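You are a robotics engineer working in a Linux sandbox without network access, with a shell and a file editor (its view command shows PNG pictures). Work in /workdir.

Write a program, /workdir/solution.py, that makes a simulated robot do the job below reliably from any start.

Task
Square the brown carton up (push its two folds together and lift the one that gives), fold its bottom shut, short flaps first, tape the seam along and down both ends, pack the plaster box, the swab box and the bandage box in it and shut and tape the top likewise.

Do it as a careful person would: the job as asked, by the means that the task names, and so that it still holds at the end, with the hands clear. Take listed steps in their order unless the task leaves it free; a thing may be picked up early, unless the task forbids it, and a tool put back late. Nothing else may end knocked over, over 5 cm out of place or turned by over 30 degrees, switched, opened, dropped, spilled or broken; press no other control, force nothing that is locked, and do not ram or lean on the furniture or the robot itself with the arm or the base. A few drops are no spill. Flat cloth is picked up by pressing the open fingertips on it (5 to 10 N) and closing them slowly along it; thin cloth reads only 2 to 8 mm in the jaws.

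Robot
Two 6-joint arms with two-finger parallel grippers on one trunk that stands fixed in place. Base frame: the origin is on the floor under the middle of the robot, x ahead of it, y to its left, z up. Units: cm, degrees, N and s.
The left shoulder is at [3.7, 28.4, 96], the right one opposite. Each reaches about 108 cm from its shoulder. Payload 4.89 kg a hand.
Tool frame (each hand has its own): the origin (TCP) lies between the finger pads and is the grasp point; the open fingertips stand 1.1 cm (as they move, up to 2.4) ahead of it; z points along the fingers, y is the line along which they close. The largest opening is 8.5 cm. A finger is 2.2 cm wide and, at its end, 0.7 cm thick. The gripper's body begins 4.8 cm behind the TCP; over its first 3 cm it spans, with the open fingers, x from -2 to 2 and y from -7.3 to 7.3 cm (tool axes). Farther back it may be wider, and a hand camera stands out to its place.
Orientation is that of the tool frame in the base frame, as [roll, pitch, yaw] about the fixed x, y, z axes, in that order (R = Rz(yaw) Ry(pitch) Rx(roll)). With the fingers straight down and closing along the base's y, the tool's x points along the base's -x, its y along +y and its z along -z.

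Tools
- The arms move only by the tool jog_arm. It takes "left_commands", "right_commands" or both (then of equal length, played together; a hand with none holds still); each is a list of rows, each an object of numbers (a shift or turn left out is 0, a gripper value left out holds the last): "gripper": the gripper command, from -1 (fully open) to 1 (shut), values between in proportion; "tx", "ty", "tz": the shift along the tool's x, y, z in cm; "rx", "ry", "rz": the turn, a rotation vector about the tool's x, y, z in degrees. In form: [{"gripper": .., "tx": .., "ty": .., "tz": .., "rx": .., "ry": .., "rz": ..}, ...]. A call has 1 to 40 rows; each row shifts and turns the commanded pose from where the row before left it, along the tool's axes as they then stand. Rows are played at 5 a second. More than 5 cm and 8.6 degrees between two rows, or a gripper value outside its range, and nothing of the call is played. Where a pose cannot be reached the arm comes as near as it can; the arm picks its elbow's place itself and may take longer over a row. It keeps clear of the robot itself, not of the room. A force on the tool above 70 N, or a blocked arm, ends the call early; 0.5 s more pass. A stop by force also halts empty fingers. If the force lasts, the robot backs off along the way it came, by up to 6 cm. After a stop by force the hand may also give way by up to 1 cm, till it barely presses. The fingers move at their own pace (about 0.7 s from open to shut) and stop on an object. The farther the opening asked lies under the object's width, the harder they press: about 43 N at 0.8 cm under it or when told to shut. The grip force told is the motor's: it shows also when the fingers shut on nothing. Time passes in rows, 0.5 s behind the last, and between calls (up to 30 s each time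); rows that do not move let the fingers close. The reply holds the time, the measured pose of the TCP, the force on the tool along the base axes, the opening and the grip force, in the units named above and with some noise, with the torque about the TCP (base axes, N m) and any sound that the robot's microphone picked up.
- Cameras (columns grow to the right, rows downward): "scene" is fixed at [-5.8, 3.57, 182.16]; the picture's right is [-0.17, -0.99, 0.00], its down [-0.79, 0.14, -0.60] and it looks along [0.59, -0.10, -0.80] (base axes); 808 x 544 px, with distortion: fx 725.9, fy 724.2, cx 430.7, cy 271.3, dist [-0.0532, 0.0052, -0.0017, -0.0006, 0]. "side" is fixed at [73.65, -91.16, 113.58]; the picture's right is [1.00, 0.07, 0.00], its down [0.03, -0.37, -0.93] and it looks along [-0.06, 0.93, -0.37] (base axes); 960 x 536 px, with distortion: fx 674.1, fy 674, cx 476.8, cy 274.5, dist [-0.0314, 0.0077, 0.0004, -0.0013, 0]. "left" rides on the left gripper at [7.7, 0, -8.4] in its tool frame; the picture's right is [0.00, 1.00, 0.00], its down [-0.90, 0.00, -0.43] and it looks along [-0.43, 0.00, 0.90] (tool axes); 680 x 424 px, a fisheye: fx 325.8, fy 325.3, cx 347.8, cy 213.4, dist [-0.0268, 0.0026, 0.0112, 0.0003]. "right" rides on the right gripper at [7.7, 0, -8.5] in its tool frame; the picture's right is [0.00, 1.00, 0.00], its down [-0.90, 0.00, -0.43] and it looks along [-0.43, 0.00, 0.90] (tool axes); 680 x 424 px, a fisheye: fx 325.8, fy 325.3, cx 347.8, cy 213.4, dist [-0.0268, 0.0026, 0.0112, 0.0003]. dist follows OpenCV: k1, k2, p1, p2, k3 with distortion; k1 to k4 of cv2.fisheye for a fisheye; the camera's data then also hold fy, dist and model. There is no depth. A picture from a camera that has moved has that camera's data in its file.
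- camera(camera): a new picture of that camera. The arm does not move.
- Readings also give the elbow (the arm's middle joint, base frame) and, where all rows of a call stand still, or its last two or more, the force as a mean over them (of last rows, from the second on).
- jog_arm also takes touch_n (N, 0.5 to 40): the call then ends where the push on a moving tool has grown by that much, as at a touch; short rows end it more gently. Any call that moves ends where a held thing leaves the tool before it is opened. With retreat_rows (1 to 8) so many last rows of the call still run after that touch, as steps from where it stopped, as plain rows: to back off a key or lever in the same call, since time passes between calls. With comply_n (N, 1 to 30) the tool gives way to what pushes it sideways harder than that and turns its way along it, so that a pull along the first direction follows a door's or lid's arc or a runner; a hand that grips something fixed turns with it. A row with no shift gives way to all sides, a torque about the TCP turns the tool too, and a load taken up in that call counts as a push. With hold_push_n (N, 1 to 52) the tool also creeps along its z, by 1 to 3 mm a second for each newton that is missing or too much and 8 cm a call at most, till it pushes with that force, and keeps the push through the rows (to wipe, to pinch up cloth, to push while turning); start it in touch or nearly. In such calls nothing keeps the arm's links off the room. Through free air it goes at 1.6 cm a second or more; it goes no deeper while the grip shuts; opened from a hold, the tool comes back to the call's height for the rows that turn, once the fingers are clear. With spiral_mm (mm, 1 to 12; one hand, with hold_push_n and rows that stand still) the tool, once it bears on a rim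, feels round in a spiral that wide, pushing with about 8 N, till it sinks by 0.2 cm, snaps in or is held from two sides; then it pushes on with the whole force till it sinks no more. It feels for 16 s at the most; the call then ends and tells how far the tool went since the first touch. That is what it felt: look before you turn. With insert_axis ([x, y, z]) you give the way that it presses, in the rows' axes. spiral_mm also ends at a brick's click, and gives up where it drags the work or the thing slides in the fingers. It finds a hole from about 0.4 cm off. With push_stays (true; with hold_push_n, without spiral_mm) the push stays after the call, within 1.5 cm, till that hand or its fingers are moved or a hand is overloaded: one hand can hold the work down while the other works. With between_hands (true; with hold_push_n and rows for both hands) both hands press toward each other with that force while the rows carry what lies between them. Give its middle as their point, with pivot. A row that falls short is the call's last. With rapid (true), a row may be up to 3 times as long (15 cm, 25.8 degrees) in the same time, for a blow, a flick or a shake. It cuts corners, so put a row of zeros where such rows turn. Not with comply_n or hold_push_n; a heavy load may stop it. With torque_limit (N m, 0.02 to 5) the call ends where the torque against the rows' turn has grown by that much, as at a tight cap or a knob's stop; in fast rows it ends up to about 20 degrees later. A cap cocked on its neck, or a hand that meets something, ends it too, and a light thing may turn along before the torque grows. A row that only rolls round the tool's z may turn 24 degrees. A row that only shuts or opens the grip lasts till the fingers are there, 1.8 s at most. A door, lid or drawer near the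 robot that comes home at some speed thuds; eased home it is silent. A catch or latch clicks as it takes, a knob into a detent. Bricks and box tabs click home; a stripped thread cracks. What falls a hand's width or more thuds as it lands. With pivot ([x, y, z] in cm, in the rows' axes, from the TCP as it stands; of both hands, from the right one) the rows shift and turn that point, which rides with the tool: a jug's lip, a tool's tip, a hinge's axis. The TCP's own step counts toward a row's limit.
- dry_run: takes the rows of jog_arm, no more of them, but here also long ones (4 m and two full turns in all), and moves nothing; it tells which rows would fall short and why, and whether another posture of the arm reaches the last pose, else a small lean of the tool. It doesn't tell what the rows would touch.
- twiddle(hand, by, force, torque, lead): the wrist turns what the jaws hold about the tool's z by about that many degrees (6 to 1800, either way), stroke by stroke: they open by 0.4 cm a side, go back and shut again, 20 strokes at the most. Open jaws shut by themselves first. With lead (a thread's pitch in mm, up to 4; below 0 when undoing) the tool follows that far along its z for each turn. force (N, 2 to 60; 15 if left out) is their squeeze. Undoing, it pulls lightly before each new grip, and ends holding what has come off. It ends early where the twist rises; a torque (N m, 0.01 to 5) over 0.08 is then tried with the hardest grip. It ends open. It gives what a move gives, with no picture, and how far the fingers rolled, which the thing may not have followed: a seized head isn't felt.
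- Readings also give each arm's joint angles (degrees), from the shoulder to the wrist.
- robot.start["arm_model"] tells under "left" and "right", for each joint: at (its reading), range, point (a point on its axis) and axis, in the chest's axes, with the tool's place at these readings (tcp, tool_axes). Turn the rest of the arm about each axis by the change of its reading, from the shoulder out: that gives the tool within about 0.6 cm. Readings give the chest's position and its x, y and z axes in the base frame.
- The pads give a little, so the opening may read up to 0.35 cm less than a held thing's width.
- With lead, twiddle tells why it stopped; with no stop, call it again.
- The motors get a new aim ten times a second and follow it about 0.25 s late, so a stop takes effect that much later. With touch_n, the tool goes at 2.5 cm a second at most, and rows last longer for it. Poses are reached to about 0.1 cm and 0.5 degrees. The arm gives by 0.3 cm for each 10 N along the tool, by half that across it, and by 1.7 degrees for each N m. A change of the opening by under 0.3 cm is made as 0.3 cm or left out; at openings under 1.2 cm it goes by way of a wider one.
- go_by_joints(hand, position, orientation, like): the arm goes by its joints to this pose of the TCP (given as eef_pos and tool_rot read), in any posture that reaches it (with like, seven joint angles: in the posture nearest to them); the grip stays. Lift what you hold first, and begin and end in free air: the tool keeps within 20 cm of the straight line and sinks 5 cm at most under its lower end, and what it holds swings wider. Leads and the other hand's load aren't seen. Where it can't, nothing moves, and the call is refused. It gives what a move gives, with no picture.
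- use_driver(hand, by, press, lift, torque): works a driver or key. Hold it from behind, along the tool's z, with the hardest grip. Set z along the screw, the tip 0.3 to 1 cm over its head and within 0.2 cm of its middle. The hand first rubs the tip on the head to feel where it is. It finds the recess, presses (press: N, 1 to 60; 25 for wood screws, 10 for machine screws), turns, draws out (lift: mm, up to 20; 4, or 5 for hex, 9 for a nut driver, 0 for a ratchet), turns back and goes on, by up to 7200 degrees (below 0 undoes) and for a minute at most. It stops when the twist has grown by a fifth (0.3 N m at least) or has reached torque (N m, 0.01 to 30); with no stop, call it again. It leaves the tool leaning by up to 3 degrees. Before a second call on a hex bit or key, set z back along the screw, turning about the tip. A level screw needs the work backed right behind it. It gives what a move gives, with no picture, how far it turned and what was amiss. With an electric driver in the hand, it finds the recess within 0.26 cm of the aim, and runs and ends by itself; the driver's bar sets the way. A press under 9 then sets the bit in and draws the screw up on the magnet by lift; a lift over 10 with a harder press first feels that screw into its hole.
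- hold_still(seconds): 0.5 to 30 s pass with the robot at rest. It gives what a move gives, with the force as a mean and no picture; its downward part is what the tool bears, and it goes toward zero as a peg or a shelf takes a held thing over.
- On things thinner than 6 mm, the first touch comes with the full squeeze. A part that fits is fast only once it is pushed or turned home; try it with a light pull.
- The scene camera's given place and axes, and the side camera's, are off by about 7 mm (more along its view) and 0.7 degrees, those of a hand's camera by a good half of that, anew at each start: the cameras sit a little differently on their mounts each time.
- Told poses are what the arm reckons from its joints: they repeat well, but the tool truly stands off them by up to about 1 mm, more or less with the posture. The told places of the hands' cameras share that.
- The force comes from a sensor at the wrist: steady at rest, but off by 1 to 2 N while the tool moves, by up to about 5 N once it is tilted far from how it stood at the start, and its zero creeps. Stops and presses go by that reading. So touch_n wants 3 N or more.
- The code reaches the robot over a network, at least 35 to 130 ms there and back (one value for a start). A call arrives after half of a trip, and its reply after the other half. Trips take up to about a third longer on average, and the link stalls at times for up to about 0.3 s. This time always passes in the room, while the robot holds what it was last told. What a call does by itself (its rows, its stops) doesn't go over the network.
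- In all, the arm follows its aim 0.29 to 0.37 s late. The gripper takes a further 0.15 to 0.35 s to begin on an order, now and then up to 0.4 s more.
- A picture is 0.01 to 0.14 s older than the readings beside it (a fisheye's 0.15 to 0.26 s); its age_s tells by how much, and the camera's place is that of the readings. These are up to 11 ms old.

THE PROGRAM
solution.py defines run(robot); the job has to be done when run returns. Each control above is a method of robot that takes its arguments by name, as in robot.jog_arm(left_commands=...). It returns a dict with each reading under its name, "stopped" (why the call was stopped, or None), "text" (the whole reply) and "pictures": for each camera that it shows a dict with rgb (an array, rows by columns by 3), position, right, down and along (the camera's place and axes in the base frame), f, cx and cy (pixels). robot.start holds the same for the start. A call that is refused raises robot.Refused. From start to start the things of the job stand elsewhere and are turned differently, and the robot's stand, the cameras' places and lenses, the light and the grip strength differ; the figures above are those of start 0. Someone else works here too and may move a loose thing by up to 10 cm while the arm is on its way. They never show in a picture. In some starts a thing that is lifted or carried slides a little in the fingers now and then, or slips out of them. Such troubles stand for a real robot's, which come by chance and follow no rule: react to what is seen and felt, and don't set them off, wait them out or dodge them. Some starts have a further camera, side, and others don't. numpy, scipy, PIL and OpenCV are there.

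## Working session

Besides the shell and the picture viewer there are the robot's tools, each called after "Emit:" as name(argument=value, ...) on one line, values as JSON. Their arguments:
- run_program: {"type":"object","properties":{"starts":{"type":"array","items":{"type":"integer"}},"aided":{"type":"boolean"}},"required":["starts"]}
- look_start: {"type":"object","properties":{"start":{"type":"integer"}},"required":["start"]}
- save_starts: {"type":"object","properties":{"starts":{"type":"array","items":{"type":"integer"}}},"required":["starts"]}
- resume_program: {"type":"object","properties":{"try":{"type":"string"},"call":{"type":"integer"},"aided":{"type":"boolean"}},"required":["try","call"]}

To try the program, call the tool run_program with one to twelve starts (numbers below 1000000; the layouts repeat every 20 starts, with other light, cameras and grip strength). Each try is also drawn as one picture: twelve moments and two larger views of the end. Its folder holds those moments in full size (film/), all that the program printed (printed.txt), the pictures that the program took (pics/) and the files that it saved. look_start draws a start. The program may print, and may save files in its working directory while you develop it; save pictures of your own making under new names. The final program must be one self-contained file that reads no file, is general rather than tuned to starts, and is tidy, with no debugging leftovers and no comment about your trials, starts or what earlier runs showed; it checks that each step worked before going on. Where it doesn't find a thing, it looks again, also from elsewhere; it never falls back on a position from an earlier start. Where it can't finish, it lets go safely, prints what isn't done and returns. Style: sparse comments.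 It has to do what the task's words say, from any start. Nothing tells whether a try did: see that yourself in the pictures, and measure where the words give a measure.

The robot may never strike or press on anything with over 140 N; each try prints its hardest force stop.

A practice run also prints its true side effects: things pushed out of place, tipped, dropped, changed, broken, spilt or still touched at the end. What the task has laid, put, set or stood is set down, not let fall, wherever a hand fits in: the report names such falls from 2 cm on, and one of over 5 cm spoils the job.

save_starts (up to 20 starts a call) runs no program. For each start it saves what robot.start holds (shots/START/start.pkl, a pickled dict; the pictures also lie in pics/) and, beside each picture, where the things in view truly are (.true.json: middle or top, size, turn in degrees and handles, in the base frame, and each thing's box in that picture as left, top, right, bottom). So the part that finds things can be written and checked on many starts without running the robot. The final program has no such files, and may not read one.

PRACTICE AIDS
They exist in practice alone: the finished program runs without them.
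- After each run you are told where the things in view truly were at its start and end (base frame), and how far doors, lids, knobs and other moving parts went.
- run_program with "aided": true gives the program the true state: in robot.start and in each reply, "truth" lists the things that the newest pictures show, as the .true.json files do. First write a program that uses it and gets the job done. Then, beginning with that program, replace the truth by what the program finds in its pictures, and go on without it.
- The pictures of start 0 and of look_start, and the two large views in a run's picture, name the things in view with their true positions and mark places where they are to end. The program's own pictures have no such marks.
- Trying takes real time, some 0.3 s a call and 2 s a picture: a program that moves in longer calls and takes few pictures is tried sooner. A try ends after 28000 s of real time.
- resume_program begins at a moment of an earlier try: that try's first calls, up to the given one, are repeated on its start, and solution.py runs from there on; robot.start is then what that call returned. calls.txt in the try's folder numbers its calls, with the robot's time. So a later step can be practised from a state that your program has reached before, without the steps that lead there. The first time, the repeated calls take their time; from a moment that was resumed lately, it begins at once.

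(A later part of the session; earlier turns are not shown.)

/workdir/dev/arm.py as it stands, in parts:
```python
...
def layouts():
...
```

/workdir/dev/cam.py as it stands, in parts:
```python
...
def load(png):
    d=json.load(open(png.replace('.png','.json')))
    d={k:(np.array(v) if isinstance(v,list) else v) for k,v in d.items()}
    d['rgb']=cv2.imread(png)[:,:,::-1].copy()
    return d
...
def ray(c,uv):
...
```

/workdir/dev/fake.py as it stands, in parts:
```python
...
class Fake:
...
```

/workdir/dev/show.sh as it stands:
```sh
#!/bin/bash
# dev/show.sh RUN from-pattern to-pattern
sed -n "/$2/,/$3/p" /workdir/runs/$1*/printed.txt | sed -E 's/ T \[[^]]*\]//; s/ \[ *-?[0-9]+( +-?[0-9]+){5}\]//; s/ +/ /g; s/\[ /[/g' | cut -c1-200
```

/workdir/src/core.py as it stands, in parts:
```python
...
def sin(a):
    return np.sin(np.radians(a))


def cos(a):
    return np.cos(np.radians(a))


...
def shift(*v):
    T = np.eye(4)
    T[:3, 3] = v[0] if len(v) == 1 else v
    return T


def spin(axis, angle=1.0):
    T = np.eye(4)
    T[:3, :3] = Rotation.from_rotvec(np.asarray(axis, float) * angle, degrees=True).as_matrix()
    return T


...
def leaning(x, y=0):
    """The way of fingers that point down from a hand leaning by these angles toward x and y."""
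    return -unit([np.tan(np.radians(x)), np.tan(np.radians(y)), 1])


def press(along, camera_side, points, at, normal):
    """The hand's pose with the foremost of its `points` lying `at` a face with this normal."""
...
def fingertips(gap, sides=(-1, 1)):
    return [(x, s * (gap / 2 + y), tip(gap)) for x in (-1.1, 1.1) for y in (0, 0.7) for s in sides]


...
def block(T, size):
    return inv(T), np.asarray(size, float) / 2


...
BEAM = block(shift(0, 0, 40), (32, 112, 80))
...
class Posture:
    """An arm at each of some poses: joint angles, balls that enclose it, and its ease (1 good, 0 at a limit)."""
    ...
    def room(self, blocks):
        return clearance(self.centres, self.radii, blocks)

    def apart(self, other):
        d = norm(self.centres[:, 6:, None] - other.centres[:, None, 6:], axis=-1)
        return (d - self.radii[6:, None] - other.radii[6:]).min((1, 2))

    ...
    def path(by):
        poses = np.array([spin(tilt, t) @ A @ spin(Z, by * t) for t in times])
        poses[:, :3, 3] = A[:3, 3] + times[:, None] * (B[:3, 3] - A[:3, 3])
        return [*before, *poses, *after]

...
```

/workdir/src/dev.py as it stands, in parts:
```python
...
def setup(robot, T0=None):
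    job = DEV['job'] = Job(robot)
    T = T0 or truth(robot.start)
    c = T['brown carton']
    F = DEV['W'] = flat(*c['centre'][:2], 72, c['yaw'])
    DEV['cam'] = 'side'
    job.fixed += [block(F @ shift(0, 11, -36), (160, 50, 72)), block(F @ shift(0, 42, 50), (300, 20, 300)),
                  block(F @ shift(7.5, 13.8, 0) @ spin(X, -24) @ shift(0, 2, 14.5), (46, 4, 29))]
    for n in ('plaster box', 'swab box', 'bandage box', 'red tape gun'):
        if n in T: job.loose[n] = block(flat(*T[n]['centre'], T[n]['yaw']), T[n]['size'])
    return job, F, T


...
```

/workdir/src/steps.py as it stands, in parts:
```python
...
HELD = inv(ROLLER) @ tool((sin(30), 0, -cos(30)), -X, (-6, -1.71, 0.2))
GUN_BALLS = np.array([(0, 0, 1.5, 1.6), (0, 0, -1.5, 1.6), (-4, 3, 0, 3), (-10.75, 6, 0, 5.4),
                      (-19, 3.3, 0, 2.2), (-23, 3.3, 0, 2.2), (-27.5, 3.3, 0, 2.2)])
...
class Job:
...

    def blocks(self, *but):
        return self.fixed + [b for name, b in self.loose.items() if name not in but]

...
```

Emit:
resume_program(try="033_start13", call=54, aided=true)

```text
start 13: the program crashed; ended at 395 s after 125 calls; force stops 0; side effects: carton gun is still touched; picture: runs/036_start13/film.png
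truly, at the start (base frame, cm): brown carton middle [65.0, -7.1, 72.2], turned -45.0 degrees; plaster box middle [42.1, 6.0, 73.6], turned -45.0 degrees; brown carton inside top [62.0, -10.1, 79.8], turned -45.0 degrees; swab box middle [48.8, 12.7, 73.9], turned -45.0 degrees; bandage box middle [58.8, 17.6, 73.8], turned 11.0 degrees; brown carton back bottom flap middle [69.5, -23.8, 73.1], turned to 0.0 degrees (shut 90.0, open 0.0); brown carton right bottom flap middle [72.3, -26.0, 72.4], turned to -0.0 degrees (shut 90.0, open 0.0); brown carton back wall middle [75.6, -17.7, 73.1], turned to 178.0 degrees (shut 90.0, open 0.0); brown carton right wall middle [78.1, -20.2, 72.4], turned to 2.0 degrees (shut 90.0, open 0.0); brown carton front bottom flap middle [58.9, -13.2, 72.2], turned to 0.0 degrees (shut 90.0, open 0.0); brown carton right top flap middle [83.9, -14.3, 72.4], turned to -0.0 degrees (shut 90.0, open 0.0); brown carton back top flap middle [81.7, -11.6, 73.1], turned to 0.0 degrees (shut 90.0, open 0.0); brown carton left bottom flap middle [56.7, -10.4, 72.8], turned to 0.0 degrees (shut 90.0, open 0.0); red tape gun middle [96.5, -32.9, 74.9], turned 45.0 degrees; brown carton left wall middle [62.5, -4.6, 72.8], turned to 2.0 degrees (shut 90.0, open 0.0); brown carton front top flap middle [71.1, -1.0, 72.2], turned to 0.0 degrees (shut 90.0, open 0.0)
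truly, at the end (base frame, cm): brown carton middle [69.1, -4.2, 77.0], turned -47.0 degrees; swab box middle [67.1, -13.5, 74.6], turned -48.0 degrees; brown carton front top flap middle [66.3, -6.8, 81.8], turned to 89.7 degrees (shut 90.0, open 0.0); brown carton left top flap middle [58.6, -4.1, 81.4], turned to 90.0 degrees (shut 90.0, open 0.0); red tape gun middle [70.1, -16.4, 98.0], turned -29.0 degrees; brown carton back top flap middle [60.8, -12.3, 81.8], turned to 90.3 degrees (shut 90.0, open 0.0); brown carton right top flap middle [68.5, -15.1, 81.4], turned to 90.0 degrees (shut 90.0, open 0.0); brown carton left wall middle [56.0, -1.3, 77.0], turned to 88.5 degrees (shut 90.0, open 0.0); brown carton front bottom flap middle [66.3, -6.8, 72.2], turned to 90.0 degrees (shut 90.0, open 0.0); brown carton left bottom flap middle [58.6, -4.1, 72.5], turned to 89.7 degrees (shut 90.0, open 0.0); brown carton back wall middle [58.0, -14.9, 77.0], turned to 91.5 degrees (shut 90.0, open 0.0); brown carton back bottom flap middle [60.8, -12.3, 72.2], turned to 90.0 degrees (shut 90.0, open 0.0); brown carton right wall middle [71.1, -17.8, 77.0], turned to 88.5 degrees (shut 90.0, open 0.0); carton leaflet middle [87.0, 4.2, 85.3], turned -45.0 degrees; purple work board middle [57.8, 17.2, 51.8], turned -45.0 degrees
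truly, parts that move: brown carton back bottom flap turns from 90 (shut) to 0 (open) degrees: 0 at the start, 0 to 90.3 on the way, 90 at the end; brown carton right bottom flap turns from 90 (shut) to 0 (open) degrees: -0 at the start, -0 to 90 on the way, 89.7 at the end; brown carton back wall turns from 90 (shut) to 0 (open) degrees: 178 at the start, 91.4 to 178 on the way, 91.5 at the end; brown carton right wall turns from 90 (shut) to 0 (open) degrees: 2 at the start, 2 to 88.6 on the way, 88.5 at the end; brown carton front bottom flap turns from 90 (shut) to 0 (open) degrees: 0 at the start, 0 to 90.3 on the way, 90 at the end; brown carton right top flap turns from 90 (shut) to 0 (open) degrees: -0 at the start, -0 to 95 on the way, 90 at the end; brown carton back top flap turns from 90 (shut) to 0 (open) degrees: 0 at the start, -36.4 to 90.5 on the way, 90.3 at the end; brown carton left bottom flap turns from 90 (shut) to 0 (open) degrees: 0 at the start, 0 to 90 on the way, 89.7 at the end
0 rightW=88
     brown carton [0.92 4.88 5.  ] yaw -2.0 tilt 90
carton off by [ 0.81 -0.79 -0.15] -2.3
[bearing] t=361.0  
    l [-4.36 -1.97 11.47] e [0. 0. 0.] F [ 3.7 -0.5 19.8] T [-0.16 -0.04 -0.08] g 8.68
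    r [  4.   -11.24  17.71] e [-0.05 -0.07 -0.38] F [1.3 0.6 0.9] T [-0.13  0.16  0.08] g 0.0
    STATE backB=90 backT=90 backW=92 frontB=90 frontT=87 leftB=90 leftT=90 leftW=88 rightB=90 rightT=90 rightW=88
     brown carton [0.92 4.88 5.  ] yaw -2.0 tilt 90
plan take the gun 1.0 {'right': (), 'left': None}
[gun] t=370.1  
    l [-4.38 -1.97 11.46] e [-0.02 -0.01 -0.01] F [ 3.3 -0.7 19.2] T [-0.21 -0.06  0.02] g 8.68
    r [42.24 -1.99  8.11] e [ 0.01 -0.02  0.01] F [ 0.6  0.7 -2.8] T [-0.52 -0.    0.01] g 2.21
[wall 12.35 [12.05 -0.08 -4.57]] t=380.8  rip
    l [-4.46 -1.93 11.44] e [-0.11  0.04 -0.03] F [ 0.4 -0.7 19.9] T [-0.21  0.01  0.02] g 8.68
    r [12.21 -3.51 25.84] e [ 0.18 -0.06  0.02] F [ 7.2  0.4 -1.8] T [-0.17 -0.95  0.11] g 2.21
[over [10.79 -0.08  2.16]] t=383.6  snap rip rip
    l [-4.48 -1.93 11.44] e [-0.12  0.04 -0.03] F [ 0.6 -0.6 19.6] T [-0.21 -0.01  0.02] g 8.68
    r [11.76 -3.44 32.58] e [ 0.13 -0.01  0.06] F [ 1.7  1.3 -2.7] T [-0.23  0.3   0.14] g 2.21
[top [11.1  -0.07  1.56]] t=385.9  
    l [-4.48 -1.93 11.43] e [-0.12  0.04 -0.04] F [ 0.6 -0.8 19.2] T [-0.13 -0.01  0.04] g 8.68
    r [11.77 -3.48 31.98] e [ 0.14 -0.04 -0.54] F [4.1 0.6 2.8] T [-0.28 -0.12  0.19] g 2.21
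[begun [ 6.67 -0.06  1.73]] t=387.8  rip
    l [-4.45 -1.97 11.41] e [-0.09 -0.01 -0.06] F [ 1.1 -1.  18.7] T [-0.37  0.08  0.06] g 8.68
    r [ 7.4  -3.3  32.15] e [-0.03 -0.04  0.17] F [2.5 0.5 4. ] T [-0.17  0.11  0.15] g 2.21
plan hold the carton from behind 0.26 {'left': (1, 40, -3, 0), 'right': ()}
Traceback (most recent call last):
  File "solution.py", line 784, in run
    job.tape(up(DEEP / 2, where(up(DEEP / 2 + BOARD, P))), G)
    ~~~~~~~~^^^^^^^^^^^^^^^^^^^^^^^^^^^^^^^^^^^^^^^^^^^^^^^^^
  File "solution.py", line 551, in tape
    arms.go({'left': path[5]}, step=1.2, rest=1)
    ~~~~~~~^^^^^^^^^^^^^^^^^^^^^^^^^^^^^^^^^^^^^
  File "solution.py", line 277, in go
    raise Failed(trouble)
<run_path>.Failed: stopped in row 5 (left hand): the arm was blocked (forearm on something outside); the commanded pose is now the measured one
```

```bash
cd /workdir; dev/show.sh 036 "carton off" "t=361" | grep -v "^ l\|^ r .*g 0.0" | cut -c1-170
```

```text
carton off by [1.24 -0.65 0.1 ] -0.2
[bearing] t=106.4 
 STATE backB=89 backW=91 frontB=90 frontT=1 leftB=90 leftT=-0 leftW=89 rightB=90 rightT=-0 rightW=89
 brown carton [0.99 -10.32 12.4 ] yaw 0.0 tilt 90
 red tape gun [40.52 4.03 2.9 ] yaw 90.0 tilt 0
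plan take the gun 1.0 {'right': (), 'left': None}
[gun] t=116.3 
 r [42.24 -1.96 8.07] e [0.01 0.01 -0.03] F [0.8 0.6 -3.3] g 2.21
[wall 12.46 [12.25 -0.05 -4.58]] t=126.7 rip
 r [12.69 -2.88 32.98] e [0.11 0. 0.01] F [8.4 0.4 -2.7] g 2.21
[over [10.99 -0.02 2.17]] t=129.5 rip rip
 r [12.23 -2.84 39.74] e [0.05 0.05 0.07] F [1.8 1.3 -2.4] g 2.21
[top [11.11 -0.04 1.36]] t=131.8 
 r [12.2 -2.9 38.93] e [0.03 -0.01 -0.74] F [2.1 0.3 1.2] g 2.21
[begun [6.96 -0.11 1.41]] t=133.8 rip
 r [7.98 -2.93 38.98] e [0.01 -0.06 0.05] F [3.2 0.6 4. ] g 2.21
plan hold the carton from behind 0.31 {'left': (1, 45, -5, 10), 'right': ()}
[braced] t=142.0 rip
 r [7.96 -2.9 38.99] e [-0.01 -0.03 0.06] F [2.5 1.6 3.6] g 2.21
[edge [-10.71 0.02 1.36]] t=150.1 rip rip rip rip
 r [-18.54 -2.72 36.82] e [0.22 0.07 -0.1 ] F [3.3 0.6 4. ] g 2.21
[far -12.58 [-12.35 0.14 -0.24]] t=156.6 rip
 r [-23.54 -2.76 33.13] e [-0.22 0.01 0.07] F [-3.7 0.6 -2.5] g 2.21
[down [-12.33 0.06 -6.71]] t=159.5 rip
 r [-23.55 -2.83 26.64] e [-0.23 -0.05 -0.02] F [-3.7 1. -0.7] g 2.24
[cut -47 [-12.24 -0.05 -6.48]] t=160.8 
 r [-22.22 -2.84 27.75] e [-0.35 -0.06 0.04] F [-6.6 0.3 -0.8] g 2.24
 STATE backB=90 backW=92 frontB=90 frontT=0 leftB=90 leftT=-0 leftW=88 rightB=90 rightT=-0 rightW=88
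 brown carton [1.2 -10.11 12.4 ] yaw 0.0 tilt 90
 red tape gun [-16.9 -2.76 24.4 ] yaw 0.0 tilt 90
[cut -52 [-12.61 0.1 -6.35]] t=162.3 
 r [-20.87 -2.84 28.89] e [-0.52 -0.05 0.26] F [-10.2 0.4 3. ] g 2.24
 STATE backB=90 backW=92 frontB=90 frontT=0 leftB=90 leftT=-0 leftW=88 rightB=90 rightT=-0 rightW=88
 brown carton [1.41 -10.04 12.4 ] yaw 1.0 tilt 90
 red tape gun [-15.91 -2.76 25. ] yaw 0.0 tilt 90
[cut -57 [-12.83 0.12 -6.17]] t=163.7 
 r [-19.35 -2.91 29.88] e [-0.6 -0.12 0.46] F [-12.9 1.1 7.1] g 2.24
 STATE backB=90 backW=92 frontB=90 frontT=-0 leftB=90 leftT=-0 leftW=88 rightB=90 rightT=-0 rightW=88
 brown carton [1.77 -9.97 12.4 ] yaw 1.0 tilt 90
 red tape gun [-14.85 -2.83 25.6 ] yaw 0.0 tilt 90
[off] t=165.4 
 r [-20.93 -2.64 28.89] e [0.61 0.14 -0.53] F [2.7 0.3 -2.4] g 2.24
[away] t=167.5 snap
 r [-24.53 -2.55 40. ] e [0.3 0.22 -0.6 ] F [1.9 0.5 -3.2] g 2.24
[taped] t=181.8 
 r [42.27 -5.85 12.98] e [0.04 0.11 -0.05] F [1.3 0.5 1.3] g 5.05
 STATE backB=90 backW=92 frontB=90 frontT=-0 leftB=90 leftT=-0 leftW=88 rightB=90 rightT=-0 rightW=88
 brown carton [1.63 -9.97 12.4 ] yaw 1.0 tilt 90
 red tape gun [40.52 4.17 2.9 ] yaw 90.0 tilt 0
carton off by [1.66 -0.3 0.1 ] 0.9
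plan turn the carton over 1.0 {'left': (45, 55, 0), 'right': (38, 20, 25)}
push 0 0.3827269174596823
push 0.2137171796120071 3.7494301919666175
push 0.3526187309016378 7.140890277567975
[turned] t=200.2 
[lying] t=202.0 
 STATE backB=90 backT=1 backW=92 frontB=90 frontT=-0 leftB=90 leftT=-0 leftW=88 rightB=90 rightT=-0 rightW=88
 brown carton [-0.14 -1.84 15.5 ] yaw 0.0 tilt 180
 red tape gun [40.52 4.17 2.9 ] yaw 90.0 tilt 0
carton off by [-0. 0.23 0. ] 0.4
plan turn the carton over 0.88 {'left': (35, 55, 0), 'right': (38, 20, 25)}
push 0 0.887222226158715
push 0.20250617275202856 4.595206970087105
push 0.3226126845278707 7.918989806748278
[turned] t=220.7 
[upright] t=222.4 
 STATE backB=90 backT=1 backW=92 frontB=90 frontT=-0 leftB=90 leftT=-0 leftW=88 rightB=90 rightT=-0 rightW=88
 brown carton [-0.14 5.52 5. ] yaw -1.0 tilt 90
 red tape gun [40.52 4.17 2.9 ] yaw 90.0 tilt 0
carton off by [-0.11 -0.16 -0.15] -0.9
plan open the flaps out 1.0 {'left': (1, 30, 0), 'right': (1, 30, 0)}
[splayed] t=238.1 
 STATE backB=90 backT=-16 backW=92 frontB=90 frontT=-17 leftB=90 leftT=-0 leftW=88 rightB=90 rightT=-0 rightW=88
 brown carton [0.35 5.44 5. ] yaw -5.0 tilt 90
carton off by [-0.07 -0.26 -0.15] -4.7
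plan pack the plaster box 1.0 {'left': ((np.int64(1), 0, np.int64(1)), 180), 'right': None}
[gripped] t=250.0 
[inside] t=260.8 
[set 0.51] t=262.4 stopped in row 5 (left hand): the force on the tool changed by as much as was asked; the commanded pose now lies on the row's line, as far along as the
[packed] t=266.9 
 STATE backB=90 backT=-16 backW=92 frontB=90 frontT=-17 leftB=90 leftT=-0 leftW=88 rightB=90 rightT=-0 rightW=88
 brown carton [0.35 5.44 5. ] yaw -5.0 tilt 90
 red tape gun [40.52 4.17 2.9 ] yaw 90.0 tilt 0
carton off by [-0.07 -0.26 -0.15] -4.7
plan pack the swab box 1.0 {'left': ((np.float64(-1.0), 0, np.float64(-1.0)), 0), 'right': None}
[gripped] t=278.2 
[inside] t=286.6 
[set 0.10] t=288.5 stopped in row 6 (left hand): the force on the tool changed by as much as was asked; the commanded pose now lies on the row's line, as far along as the
[packed] t=293.4 
 STATE backB=90 backT=-16 backW=92 frontB=90 frontT=-17 leftB=90 leftT=-0 leftW=88 rightB=90 rightT=-0 rightW=88
 brown carton [0.35 5.44 5. ] yaw -5.0 tilt 90
 red tape gun [40.52 4.17 2.9 ] yaw 90.0 tilt 0
carton off by [-0.07 -0.26 -0.15] -4.7
plan pack the bandage box 1.0 {'left': ((np.int64(1), 0, np.int64(1)), 180), 'right': None}
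[gripped] t=302.3 
[inside] t=312.7 
[set 0.02] t=315.0 stopped in row 7 (left hand): the force on the tool changed by as much as was asked; the commanded pose now lies on the row's line, as far along as the
[packed] t=319.2 
 STATE backB=90 backT=-16 backW=92 frontB=90 frontT=-17 leftB=90 leftT=-0 leftW=88 rightB=90 rightT=-0 rightW=88
 brown carton [0.35 5.44 5. ] yaw -5.0 tilt 90
carton off by [-0.07 -0.26 -0.15] -4.7
plan fold the short flaps 1.0 {'left': (1, 20), 'right': (1, 45, 15)}
[short flaps] t=336.5 
 STATE backB=90 backT=-16 backW=92 frontB=90 frontT=-17 leftB=90 leftT=97 leftW=88 rightB=90 rightT=94 rightW=88
 brown carton [0.99 4.95 5. ] yaw -3.0 tilt 90
plan fold the front flap 1.0 {'right': (-1, 35, 10), 'left': None}
[front flap] t=346.7 
 STATE backB=90 backT=90 backW=92 frontB=90 frontT=-17 leftB=90 leftT=97 leftW=88 rightB=90 rightT=95 rightW=88
 brown carton [0.99 4.95 5. ] yaw -3.0 tilt 90
plan fold the back flap 0.85 {'left': (-1, 45), 'right': None}
[shut] t=358.8 
 STATE backB=90 backT=90 backW=92 frontB=90 frontT=85 leftB=90 leftT=90 leftW=88 rightB=90 rightT=90 rightW=88
 brown carton [0.92 4.88 5. ] yaw -2.0 tilt 90
carton off by [0.81 -0.79 -0.15] -2.3
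[bearing] t=361.0 
```

View /workdir/runs/036_start13/film.png

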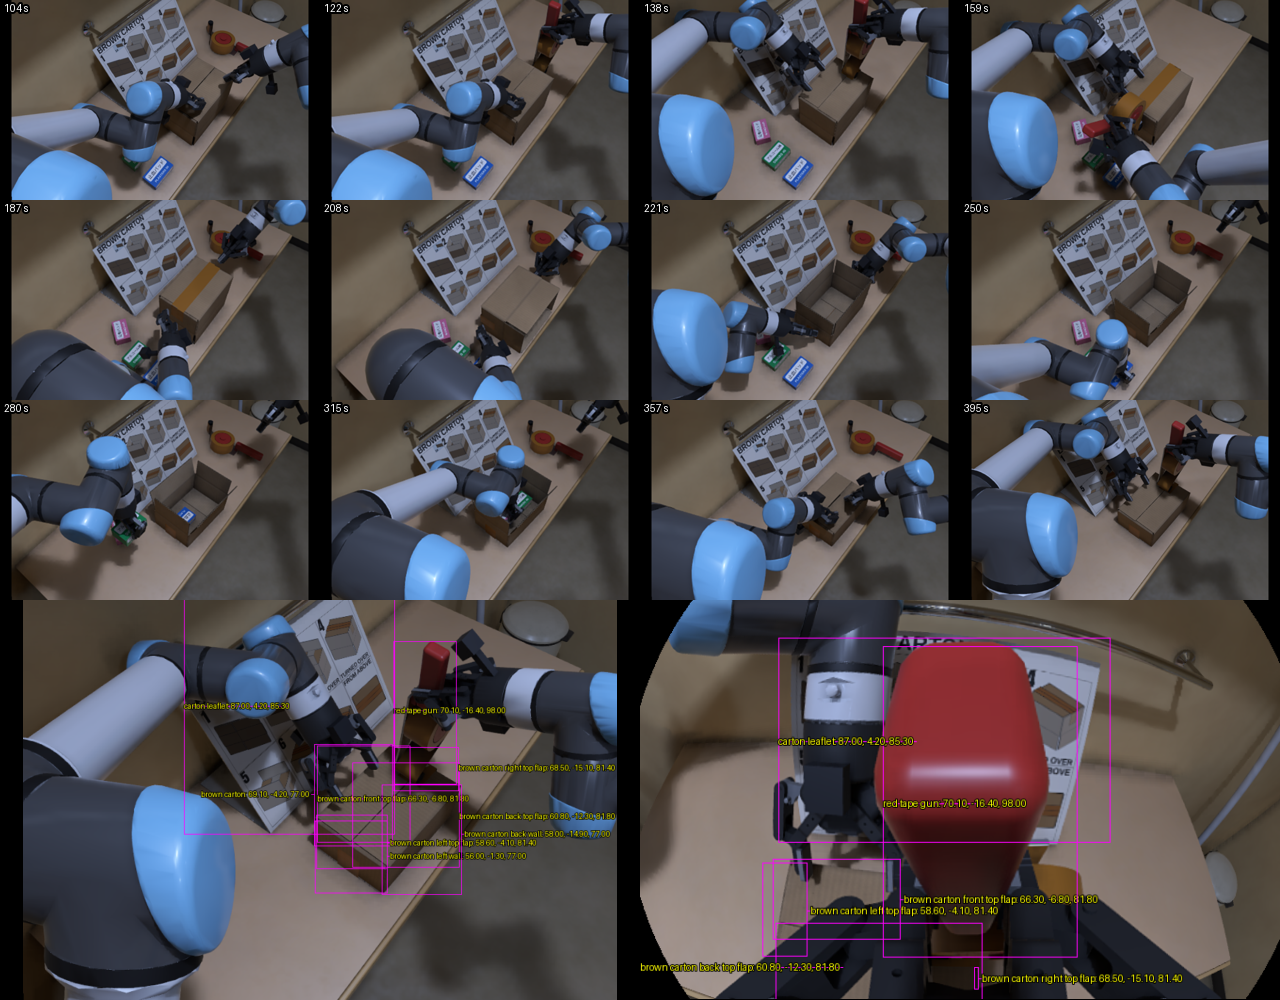

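```bash
cd /workdir; ls runs/036_start13/pics | grep png | tr '\n' ' '; ls runs/036_start13/film; python3 -c "
import cv2,numpy as np
ims=[cv2.imread('runs/036_start13/film/'+n)[100:330,200:520] for n in ('03_159s.png','04_187s.png','05_208s.png','06_221s.png')]
ims=[cv2.resize(i,None,fx=1.8,fy=1.8,interpolation=cv2.INTER_CUBIC) for i in ims]
cv2.imwrite('v/a.png',np.vstack([np.hstack(ims[:2]),np.hstack(ims[2:4])]))
ims=[cv2.resize(cv2.imread(f'shots/{i}/pics/000_scene.png'),None,fx=.4,fy=.4,interpolation=cv2.INTER_AREA) for i in range(20)]
ims=[cv2.resize(i,(320,215)) for i in ims]
cv2.imwrite('v/b.png',np.vstack([np.hstack(ims[k:k+4]) for k in range(0,20,4)]))"
```

```text
071_side.png 072_side.png 074_side.png 101_side.png 103_side.png 105_side.png 113_side.png 114_side.png 125_side.png 126_side.png 137_side.png 138_side.png 144_side.png 146_side.png 158_side.png 159_side.png 170_side.png 171_side.png 183_side.png 184_side.png 190_side.png 193_side.png 199_side.png 200_side.png 202_side.png 00_104s.png
01_122s.png
02_138s.png
03_159s.png
04_187s.png
05_208s.png
06_221s.png
07_250s.png
08_280s.png
09_315s.png
10_357s.png
11_395s.png
```

View /workdir/v/a.png

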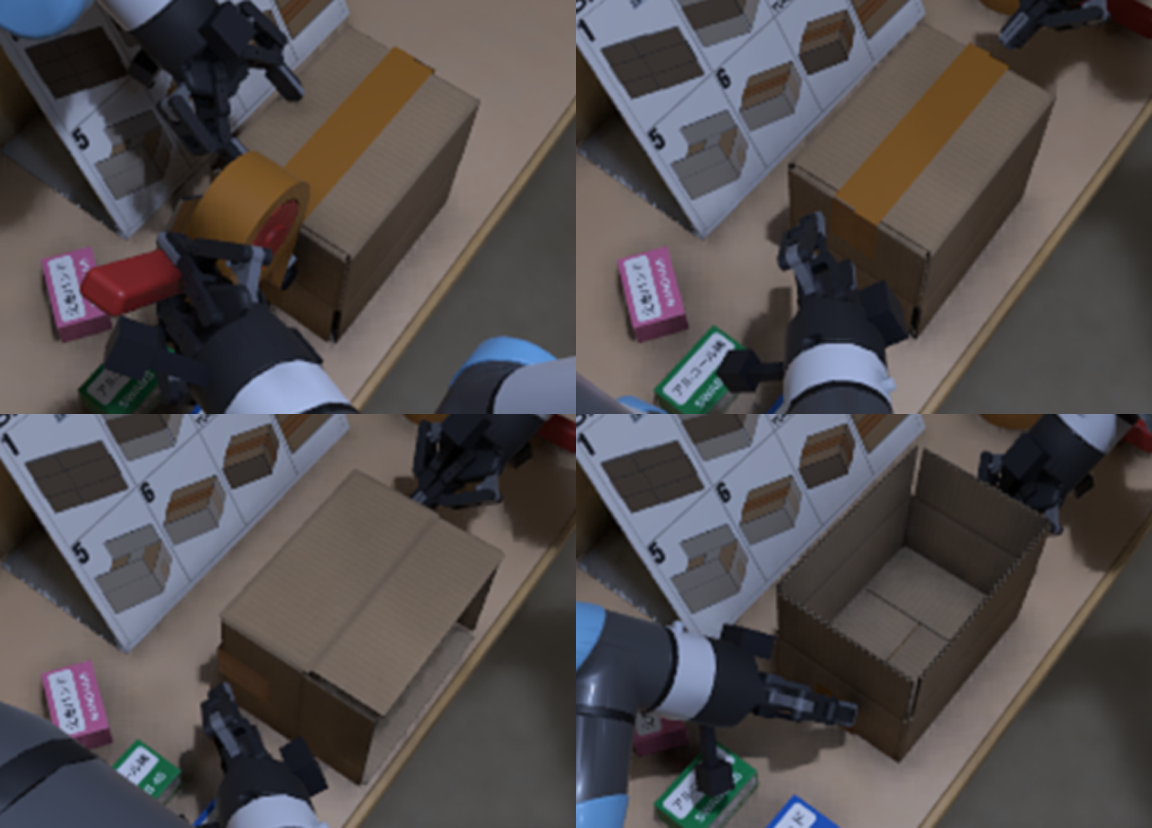

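View /workdir/v/b.png

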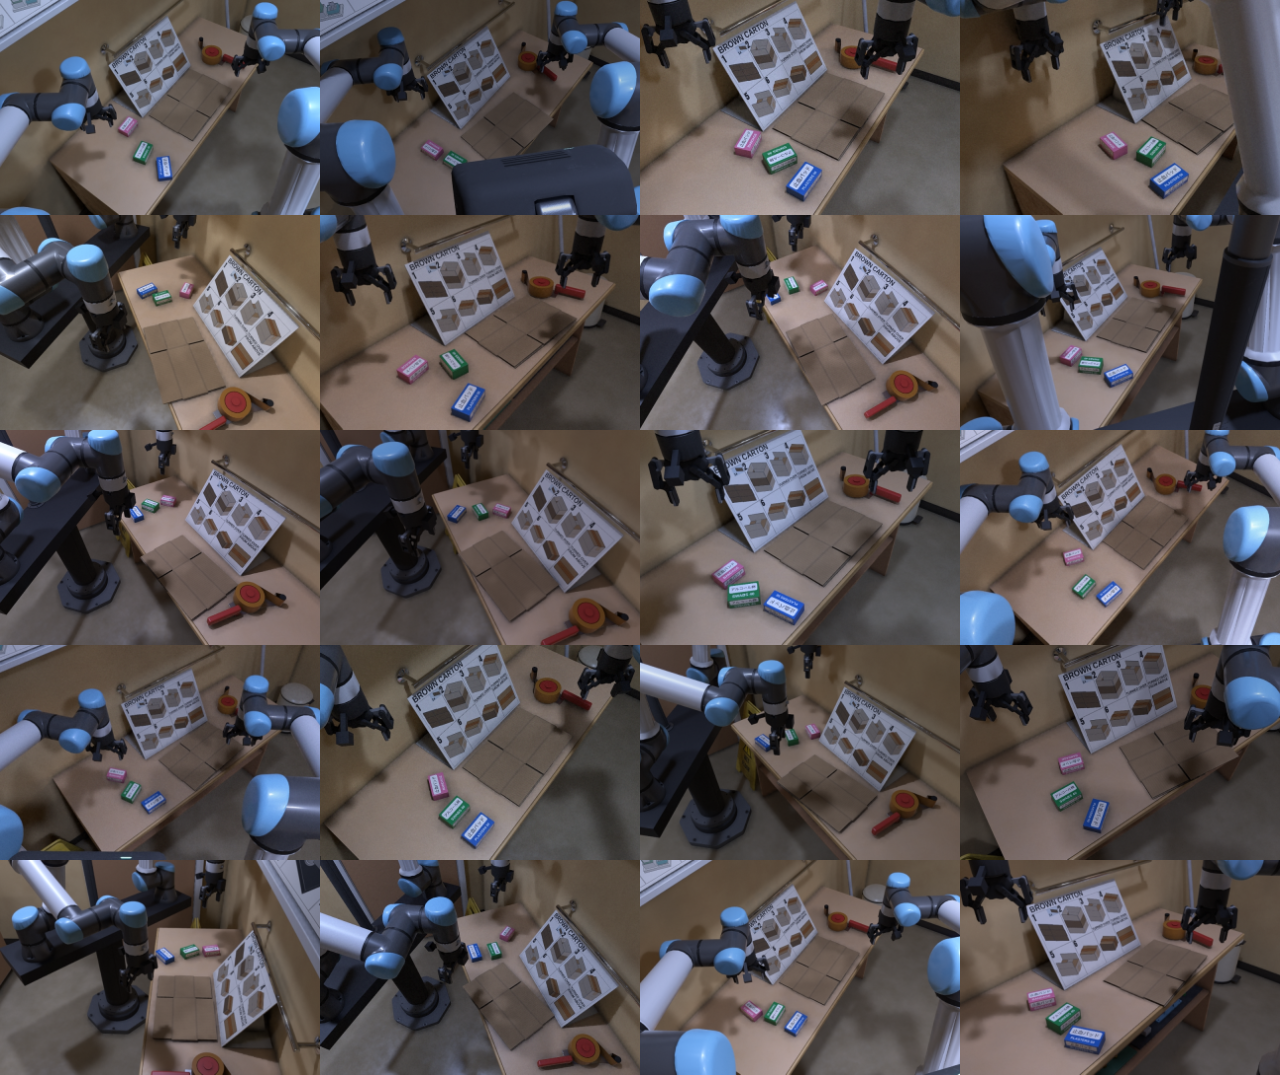

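```bash
cd /workdir; python3 -c "
import cv2,numpy as np
a=cv2.imread('shots/13/pics/000_scene.png'); b=cv2.imread('shots/13/pics/000_side.png'); print(a.shape,b.shape)
H=max(a.shape[0],b.shape[0]); c=np.zeros((300,a.shape[1]+b.shape[1],3),np.uint8); c[:,:a.shape[1]]=a[:300]; c[:,a.shape[1]:]=b[:300]
cv2.imwrite('v/a.png',c)"; sed -n '/def layouts/,$p' dev/arm.py | head -30
```

```text
(544, 808, 3) (536, 960, 3)
def layouts():
    out=[]
    for i in range(20):
        T={}
        for f in glob.glob(f'/workdir/shots/{i}/**/*.true.json',recursive=True):
            d=json.load(open(f)); d=d['things'] if isinstance(d,dict) else d
            for t in d: T[t['name']]=t
        out.append(T)
    return out
def room(C,r,O,B):
    Q=(C-O)@B
    lf=np.where(Q[:,2]-26.6>-.45*(Q[:,1]-25.5)*-1*-1+0,0,0)
    d=np.array([0,12,26.6])/np.hypot(12,26.6); t=np.clip((Q-[0,13.5,0])@d,0,29.2)
    D=Q-[0,13.5,0]-t[:,None]*d; D[:,0]=np.maximum(np.abs(Q[:,0]-8)-27,0)
    leaf=np.linalg.norm(D,axis=1)-r
    wall=31-Q[:,1]-r
    table=np.hypot(np.maximum(Q[:,2],0),np.maximum(-14-Q[:,1],0))-r
    beam=np.hypot(np.maximum(C[:,2]-80,0),np.maximum(C[:,0]-16,0))-r
    return np.array([leaf.min(),wall.min(),table.min(),beam[7:].min()])
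def report(name,seq,lay=range(20),L=layouts(),origin=7.5):
    """seq: list of {hand:(p,R)} in the carton's frame (origin: middle of the flat carton)"""
    print('==',name); worst={}
    for i in lay:
        c=L[i]['brown carton']; B=rotv(UP*c['yaw']); O=np.array([*c['centre'][:2],72.]); q={'left':[],'right':[]}; rm=[];aa=[99]; bad=False
        for s in seq:
            k={h:ik(h,O+B@(p+[origin,0,0]),B@R) for h,(p,R) in s.items()}
            if any(x is None for x in k.values()): bad=True; continue
            for h,x in k.items(): q[h].append(x[0]); rm.append(room(x[1],x[2],O,B))
            if len(k)==2:
                a,b=k['left'],k['right']; aa.append((np.linalg.norm(a[1][:,None]-b[1],axis=2)-a[2][:,None]-b[2]).min())
```

View /workdir/v/a.png

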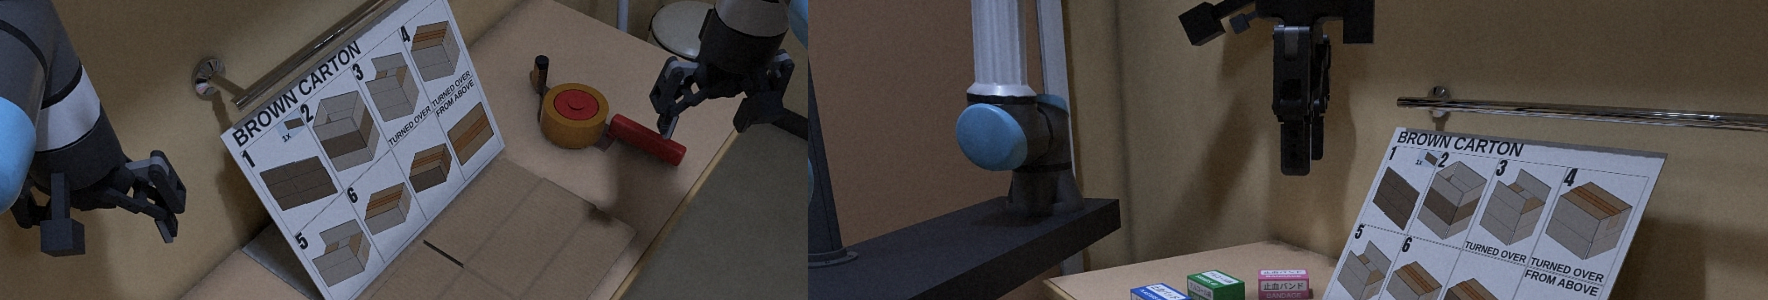

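```bash
cd /workdir; cat > /tmp/tri.py <<'E'
import sys; sys.path.insert(0,'dev')
from cam import *; from arm import layouts
np.set_printoptions(precision=1,suppress=True)
L=layouts()
a=load('shots/13/pics/000_scene.png'); b=load('shots/13/pics/000_side.png')
def tri(pa,pb):
    A=np.zeros((3,3));y=np.zeros(3)
    for c,p in((a,pa),(b,pb)):
        d=ray(c,p);M=np.eye(3)-np.outer(d,d);A+=M;y+=M@c['position']
    return np.linalg.solve(A,y)
c=L[13]['brown carton']; t=np.radians(-45); R=np.array([[np.cos(t),np.sin(t),0],[-np.sin(t),np.cos(t),0],[0,0,1]])
O=np.array([*c['centre'][:2],72])
for n,pa,pb in(('rail end',(237,102),(1399-808,102)),('mount',(208,77),(1440-808,102)),('leaf TL',(220,133),(1396-808,128))):
    print(n,R@(tri(pa,pb)-O))
for i,T in enumerate(L):
    l=T.get('carton leaflet'); w=T.get('purple work board'); c=T['brown carton']
    if l:
        t=np.radians(l['yaw']); R=np.array([[np.cos(t),np.sin(t),0],[-np.sin(t),np.cos(t),0],[0,0,1]])
        print(i,l['yaw'],l['size'],'carton rel leaflet',R@(np.array(c['centre'])-l['centre']),c['yaw'],'board',R@(np.array(w['centre'])-l['centre']) if w else None)
print([k for k in L[13]])
E
python3 /tmp/tri.py
```

```text
rail end [-11.2  27.2  31. ]
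mount [-9.6 34.1 30.6]
leaf TL [-13.4  29.1  26.9]
1 -43.0 [42.0, 19.3, 26.5] carton rel leaflet [-15.3 -25.7 -13.1] -51.0 board None
3 -90.0 [42.0, 19.3, 26.5] carton rel leaflet [ -9.1 -23.6 -13.1] -99.0 board None
6 -42.0 [42.0, 19.3, 26.5] carton rel leaflet [ -3.6 -24.9 -13.1] -50.0 board None
8 -45.0 [42.0, 19.3, 26.5] carton rel leaflet [ -0.5 -28.4 -13.1] -40.0 board None
14 -45.0 [42.0, 19.3, 26.5] carton rel leaflet [ -1.7 -28.  -13.1] -37.0 board None
18 -45.0 [42.0, 19.3, 26.5] carton rel leaflet [ -7.6 -23.5 -13.1] -45.0 board None
['brown carton', 'plaster box', 'brown carton inside', 'swab box', 'bandage box', 'brown carton back bottom flap', 'brown carton right bottom flap', 'brown carton back wall', 'brown carton right wall', 'brown carton front bottom flap', 'brown carton right top flap', 'brown carton back top flap', 'brown carton left bottom flap', 'red tape gun', 'brown carton left wall', 'brown carton front top flap']
```

```bash
cd /workdir
python3 - <<'E'
s=open('src/dev.py').read()
s=s.replace("""    job.fixed += [block(F @ shift(0, 11, -36), (160, 50, 72)), block(F @ shift(0, 42, 50), (300, 20, 300)),
                  block(F @ shift(7.5, 13.8, 0) @ spin(X, -24) @ shift(0, 2, 14.5), (46, 4, 29))]
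""","""    job.furnish(F @ shift(7.6, 13.85, 0))
""")
open('src/dev.py','w').write(s)
s=open('src/steps.py').read()
s=s.replace("""    def blocks(self, *but):""","""    def furnish(self, L):
        \"\"\"The table, the wall, its rail and the leaflet, from the middle of the leaflet's foot.\"\"\"
        self.fixed = [BEAM, block(L @ shift(0, -3, -36), (160, 50, 72)), block(L @ shift(0, 30, 50), (300, 20, 300)),
                      block(L @ shift(20, 16, 31), (100, 8, 3)),
                      block(L @ spin(X, -26) @ shift(0, 2, 15), (43, 4, 30))]

    def blocks(self, *but):""")
open('src/steps.py','w').write(s)
E
cat > /tmp/br.py <<'E'
import sys; sys.path.insert(0,'/workdir/dev')
from fake import *
src=''.join(open(f'/workdir/src/{n}.py').read() for n in ('core','steps','dev'))
exec(src)
for i in (13,0,2,5,8,12,17,3,15):
  for top in (17.1,9.95):
    job,F,T=setup(Fake(i)); C=F@shift(1,-2.5,top)
    gun=lambda u,z,a: C @ shift(u, 0, z) @ spin(X, 90) @ spin(Z, a) @ HELD
    run = [gun(7, 1.6, -80)] + [gun(u, 1.6, -65 - u) for u in (4, 0, -4, -8, -11)]+[gun(-13, 1, -38), gun(-12.5, -6, -38), gun(-17, -6, -48), gun(-17, 5, -48)]
    R=Posture('right',run,(GUN_BALLS,))
    res=[]
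    for side,lean,u,aside,lx in itertools.product((1,-1),(15,20,25,30,35,40,45),(-8,-5,-2,1,4,7),(-30,-15,0,15,30),(-30,-15,0,15)):
        T_=C@press(leaning(lx,lean),spin(Z,aside)[:3,:3]@(side*Y),fingertips(8.5),np.array([u,5.8,0]),Z)
        P=Posture('left',[T_]*len(run))
        res.append((round(min(P.ease.min(),P.room(job.fixed).min()/3,(P.apart(R).min()-1)/4),2),side,lean,u,aside,lx,P.ease.min().round(2),P.room(job.fixed).min().round(1),P.apart(R).min().round(1)))
    res.sort(key=lambda r:-r[0]); print(i,top,'R',R.ease.min().round(2),R.room(job.fixed).min().round(1),[tuple(map(float,r)) for r in res[:3]])
E
python3 /tmp/br.py
```

```text
13 17.1 R 2.48 9.5 [(0.63, 1.0, 40.0, -8.0, 30.0, -30.0, 2.3, 2.6, 3.5), (0.59, 1.0, 45.0, -8.0, 15.0, -30.0, 2.07, 1.8, 3.5), (0.54, 1.0, 45.0, -2.0, 0.0, 0.0, 2.8, 1.6, 3.3)]
13 9.95 R 2.36 2.4 [(0.47, 1.0, 35.0, -8.0, 30.0, -30.0, 2.54, 1.4, 3.1), (0.34, 1.0, 40.0, -8.0, 15.0, -30.0, 2.3, 1.3, 2.4), (0.25, 1.0, 30.0, -8.0, 30.0, -30.0, 2.8, 2.3, 2.0)]
0 17.1 R 2.59 9.5 [(0.63, 1.0, 40.0, -8.0, 30.0, -30.0, 2.31, 2.3, 3.5), (0.53, 1.0, 35.0, -8.0, 30.0, -30.0, 2.58, 2.6, 3.1), (0.52, 1.0, 45.0, -8.0, 15.0, -15.0, 2.39, 1.6, 3.1)]
0 9.95 R 2.01 2.4 [(0.47, 1.0, 35.0, -8.0, 30.0, -30.0, 2.58, 1.4, 3.1), (0.34, 1.0, 40.0, -8.0, 15.0, -30.0, 2.32, 1.3, 2.4), (0.25, 1.0, 30.0, -8.0, 30.0, -30.0, 2.85, 2.3, 2.0)]
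2 17.1 R 2.48 9.5 [(0.63, 1.0, 40.0, -8.0, 30.0, -30.0, 2.3, 2.6, 3.5), (0.59, 1.0, 45.0, -8.0, 15.0, -30.0, 2.07, 1.8, 3.5), (0.54, 1.0, 45.0, -2.0, 0.0, 0.0, 2.8, 1.6, 3.3)]
2 9.95 R 2.36 2.4 [(0.47, 1.0, 35.0, -8.0, 30.0, -30.0, 2.54, 1.4, 3.1), (0.34, 1.0, 40.0, -8.0, 15.0, -30.0, 2.3, 1.3, 2.4), (0.25, 1.0, 30.0, -8.0, 30.0, -30.0, 2.8, 2.3, 2.0)]
5 17.1 R 2.69 9.5 [(0.63, 1.0, 40.0, -8.0, 30.0, -30.0, 2.3, 2.6, 3.5), (0.59, 1.0, 45.0, -8.0, 15.0, -30.0, 1.88, 1.8, 3.5), (0.53, 1.0, 35.0, -8.0, 30.0, -30.0, 2.54, 3.8, 3.1)]
5 9.95 R 2.36 2.4 [(0.47, 1.0, 35.0, -8.0, 30.0, -30.0, 2.54, 1.4, 3.1), (0.34, 1.0, 40.0, -8.0, 15.0, -30.0, 2.3, 1.3, 2.4), (0.25, 1.0, 30.0, -8.0, 30.0, -30.0, 2.79, 2.3, 2.0)]
8 17.1 R 2.28 9.5 [(0.5, 1.0, 35.0, -8.0, 30.0, -30.0, 2.65, 1.5, 3.1), (0.39, 1.0, 45.0, -8.0, 15.0, -15.0, 2.32, 1.2, 3.1), (0.36, 1.0, 40.0, -8.0, -15.0, 15.0, 1.86, 1.1, 2.7)]
8 9.95 R 1.71 2.4 [(0.42, 1.0, 35.0, -8.0, 30.0, -30.0, 2.65, 1.3, 3.1), (0.25, 1.0, 30.0, -8.0, 30.0, -30.0, 2.95, 1.4, 2.0), (0.22, 1.0, 40.0, -8.0, 15.0, -30.0, 2.36, 0.7, 2.4)]
12 17.1 R 2.65 9.5 [(0.59, 1.0, 40.0, -8.0, 30.0, -30.0, 2.33, 1.8, 3.5), (0.53, 1.0, 35.0, -8.0, 30.0, -30.0, 2.6, 2.1, 3.1), (0.52, 1.0, 45.0, -8.0, 15.0, -15.0, 2.36, 1.6, 3.1)]
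12 9.95 R 2.03 2.4 [(0.47, 1.0, 35.0, -8.0, 30.0, -30.0, 2.6, 1.4, 3.1), (0.33, 1.0, 40.0, -8.0, 15.0, -30.0, 2.33, 1.0, 2.4), (0.25, 1.0, 30.0, -8.0, 30.0, -30.0, 2.89, 2.0, 2.0)]
17 17.1 R 2.44 9.5 [(0.36, 1.0, 35.0, -8.0, 30.0, -30.0, 2.68, 1.1, 3.1), (0.3, 1.0, 40.0, -2.0, 0.0, 0.0, 2.83, 1.0, 2.2), (0.28, 1.0, 45.0, -8.0, 0.0, -30.0, 2.1, 0.9, 2.1)]
17 9.95 R 1.82 2.4 [(0.34, 1.0, 35.0, -8.0, 30.0, -30.0, 2.68, 1.0, 3.1), (0.25, 1.0, 30.0, -8.0, 30.0, -30.0, 2.99, 0.9, 2.0), (0.14, 1.0, 40.0, -8.0, 15.0, -30.0, 2.39, 0.4, 2.4)]
3 17.1 R 0.63 9.5 [(-0.63, 1.0, 25.0, -5.0, 0.0, 15.0, 2.5, 8.0, -1.5), (-0.65, 1.0, 35.0, -8.0, 30.0, 15.0, 3.97, 8.9, -1.6), (-0.66, 1.0, 30.0, -8.0, 15.0, 15.0, 3.9, 8.8, -1.6)]
3 9.95 R 0.63 2.4 [(-0.03, 1.0, 30.0, -8.0, -15.0, 15.0, 0.5, 2.7, 0.9), (-0.06, 1.0, 35.0, -5.0, 0.0, 15.0, 2.32, 3.1, 0.8), (-0.07, 1.0, 30.0, -5.0, -15.0, 15.0, 0.67, 2.7, 0.7)]
15 17.1 R 2.5 9.5 [(0.63, 1.0, 40.0, -8.0, 30.0, -30.0, 1.52, 2.6, 3.5), (0.59, 1.0, 45.0, -8.0, 15.0, -30.0, 0.93, 1.8, 3.5), (0.53, 1.0, 35.0, -8.0, 30.0, -30.0, 1.75, 4.4, 3.1)]
15 9.95 R 2.5 2.4 [(0.47, 1.0, 35.0, -8.0, 30.0, -30.0, 2.04, 1.4, 3.1), (0.34, 1.0, 40.0, -8.0, 15.0, -30.0, 1.74, 1.3, 2.4), (0.25, 1.0, 30.0, -8.0, 30.0, -30.0, 2.42, 2.3, 2.0)]
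```

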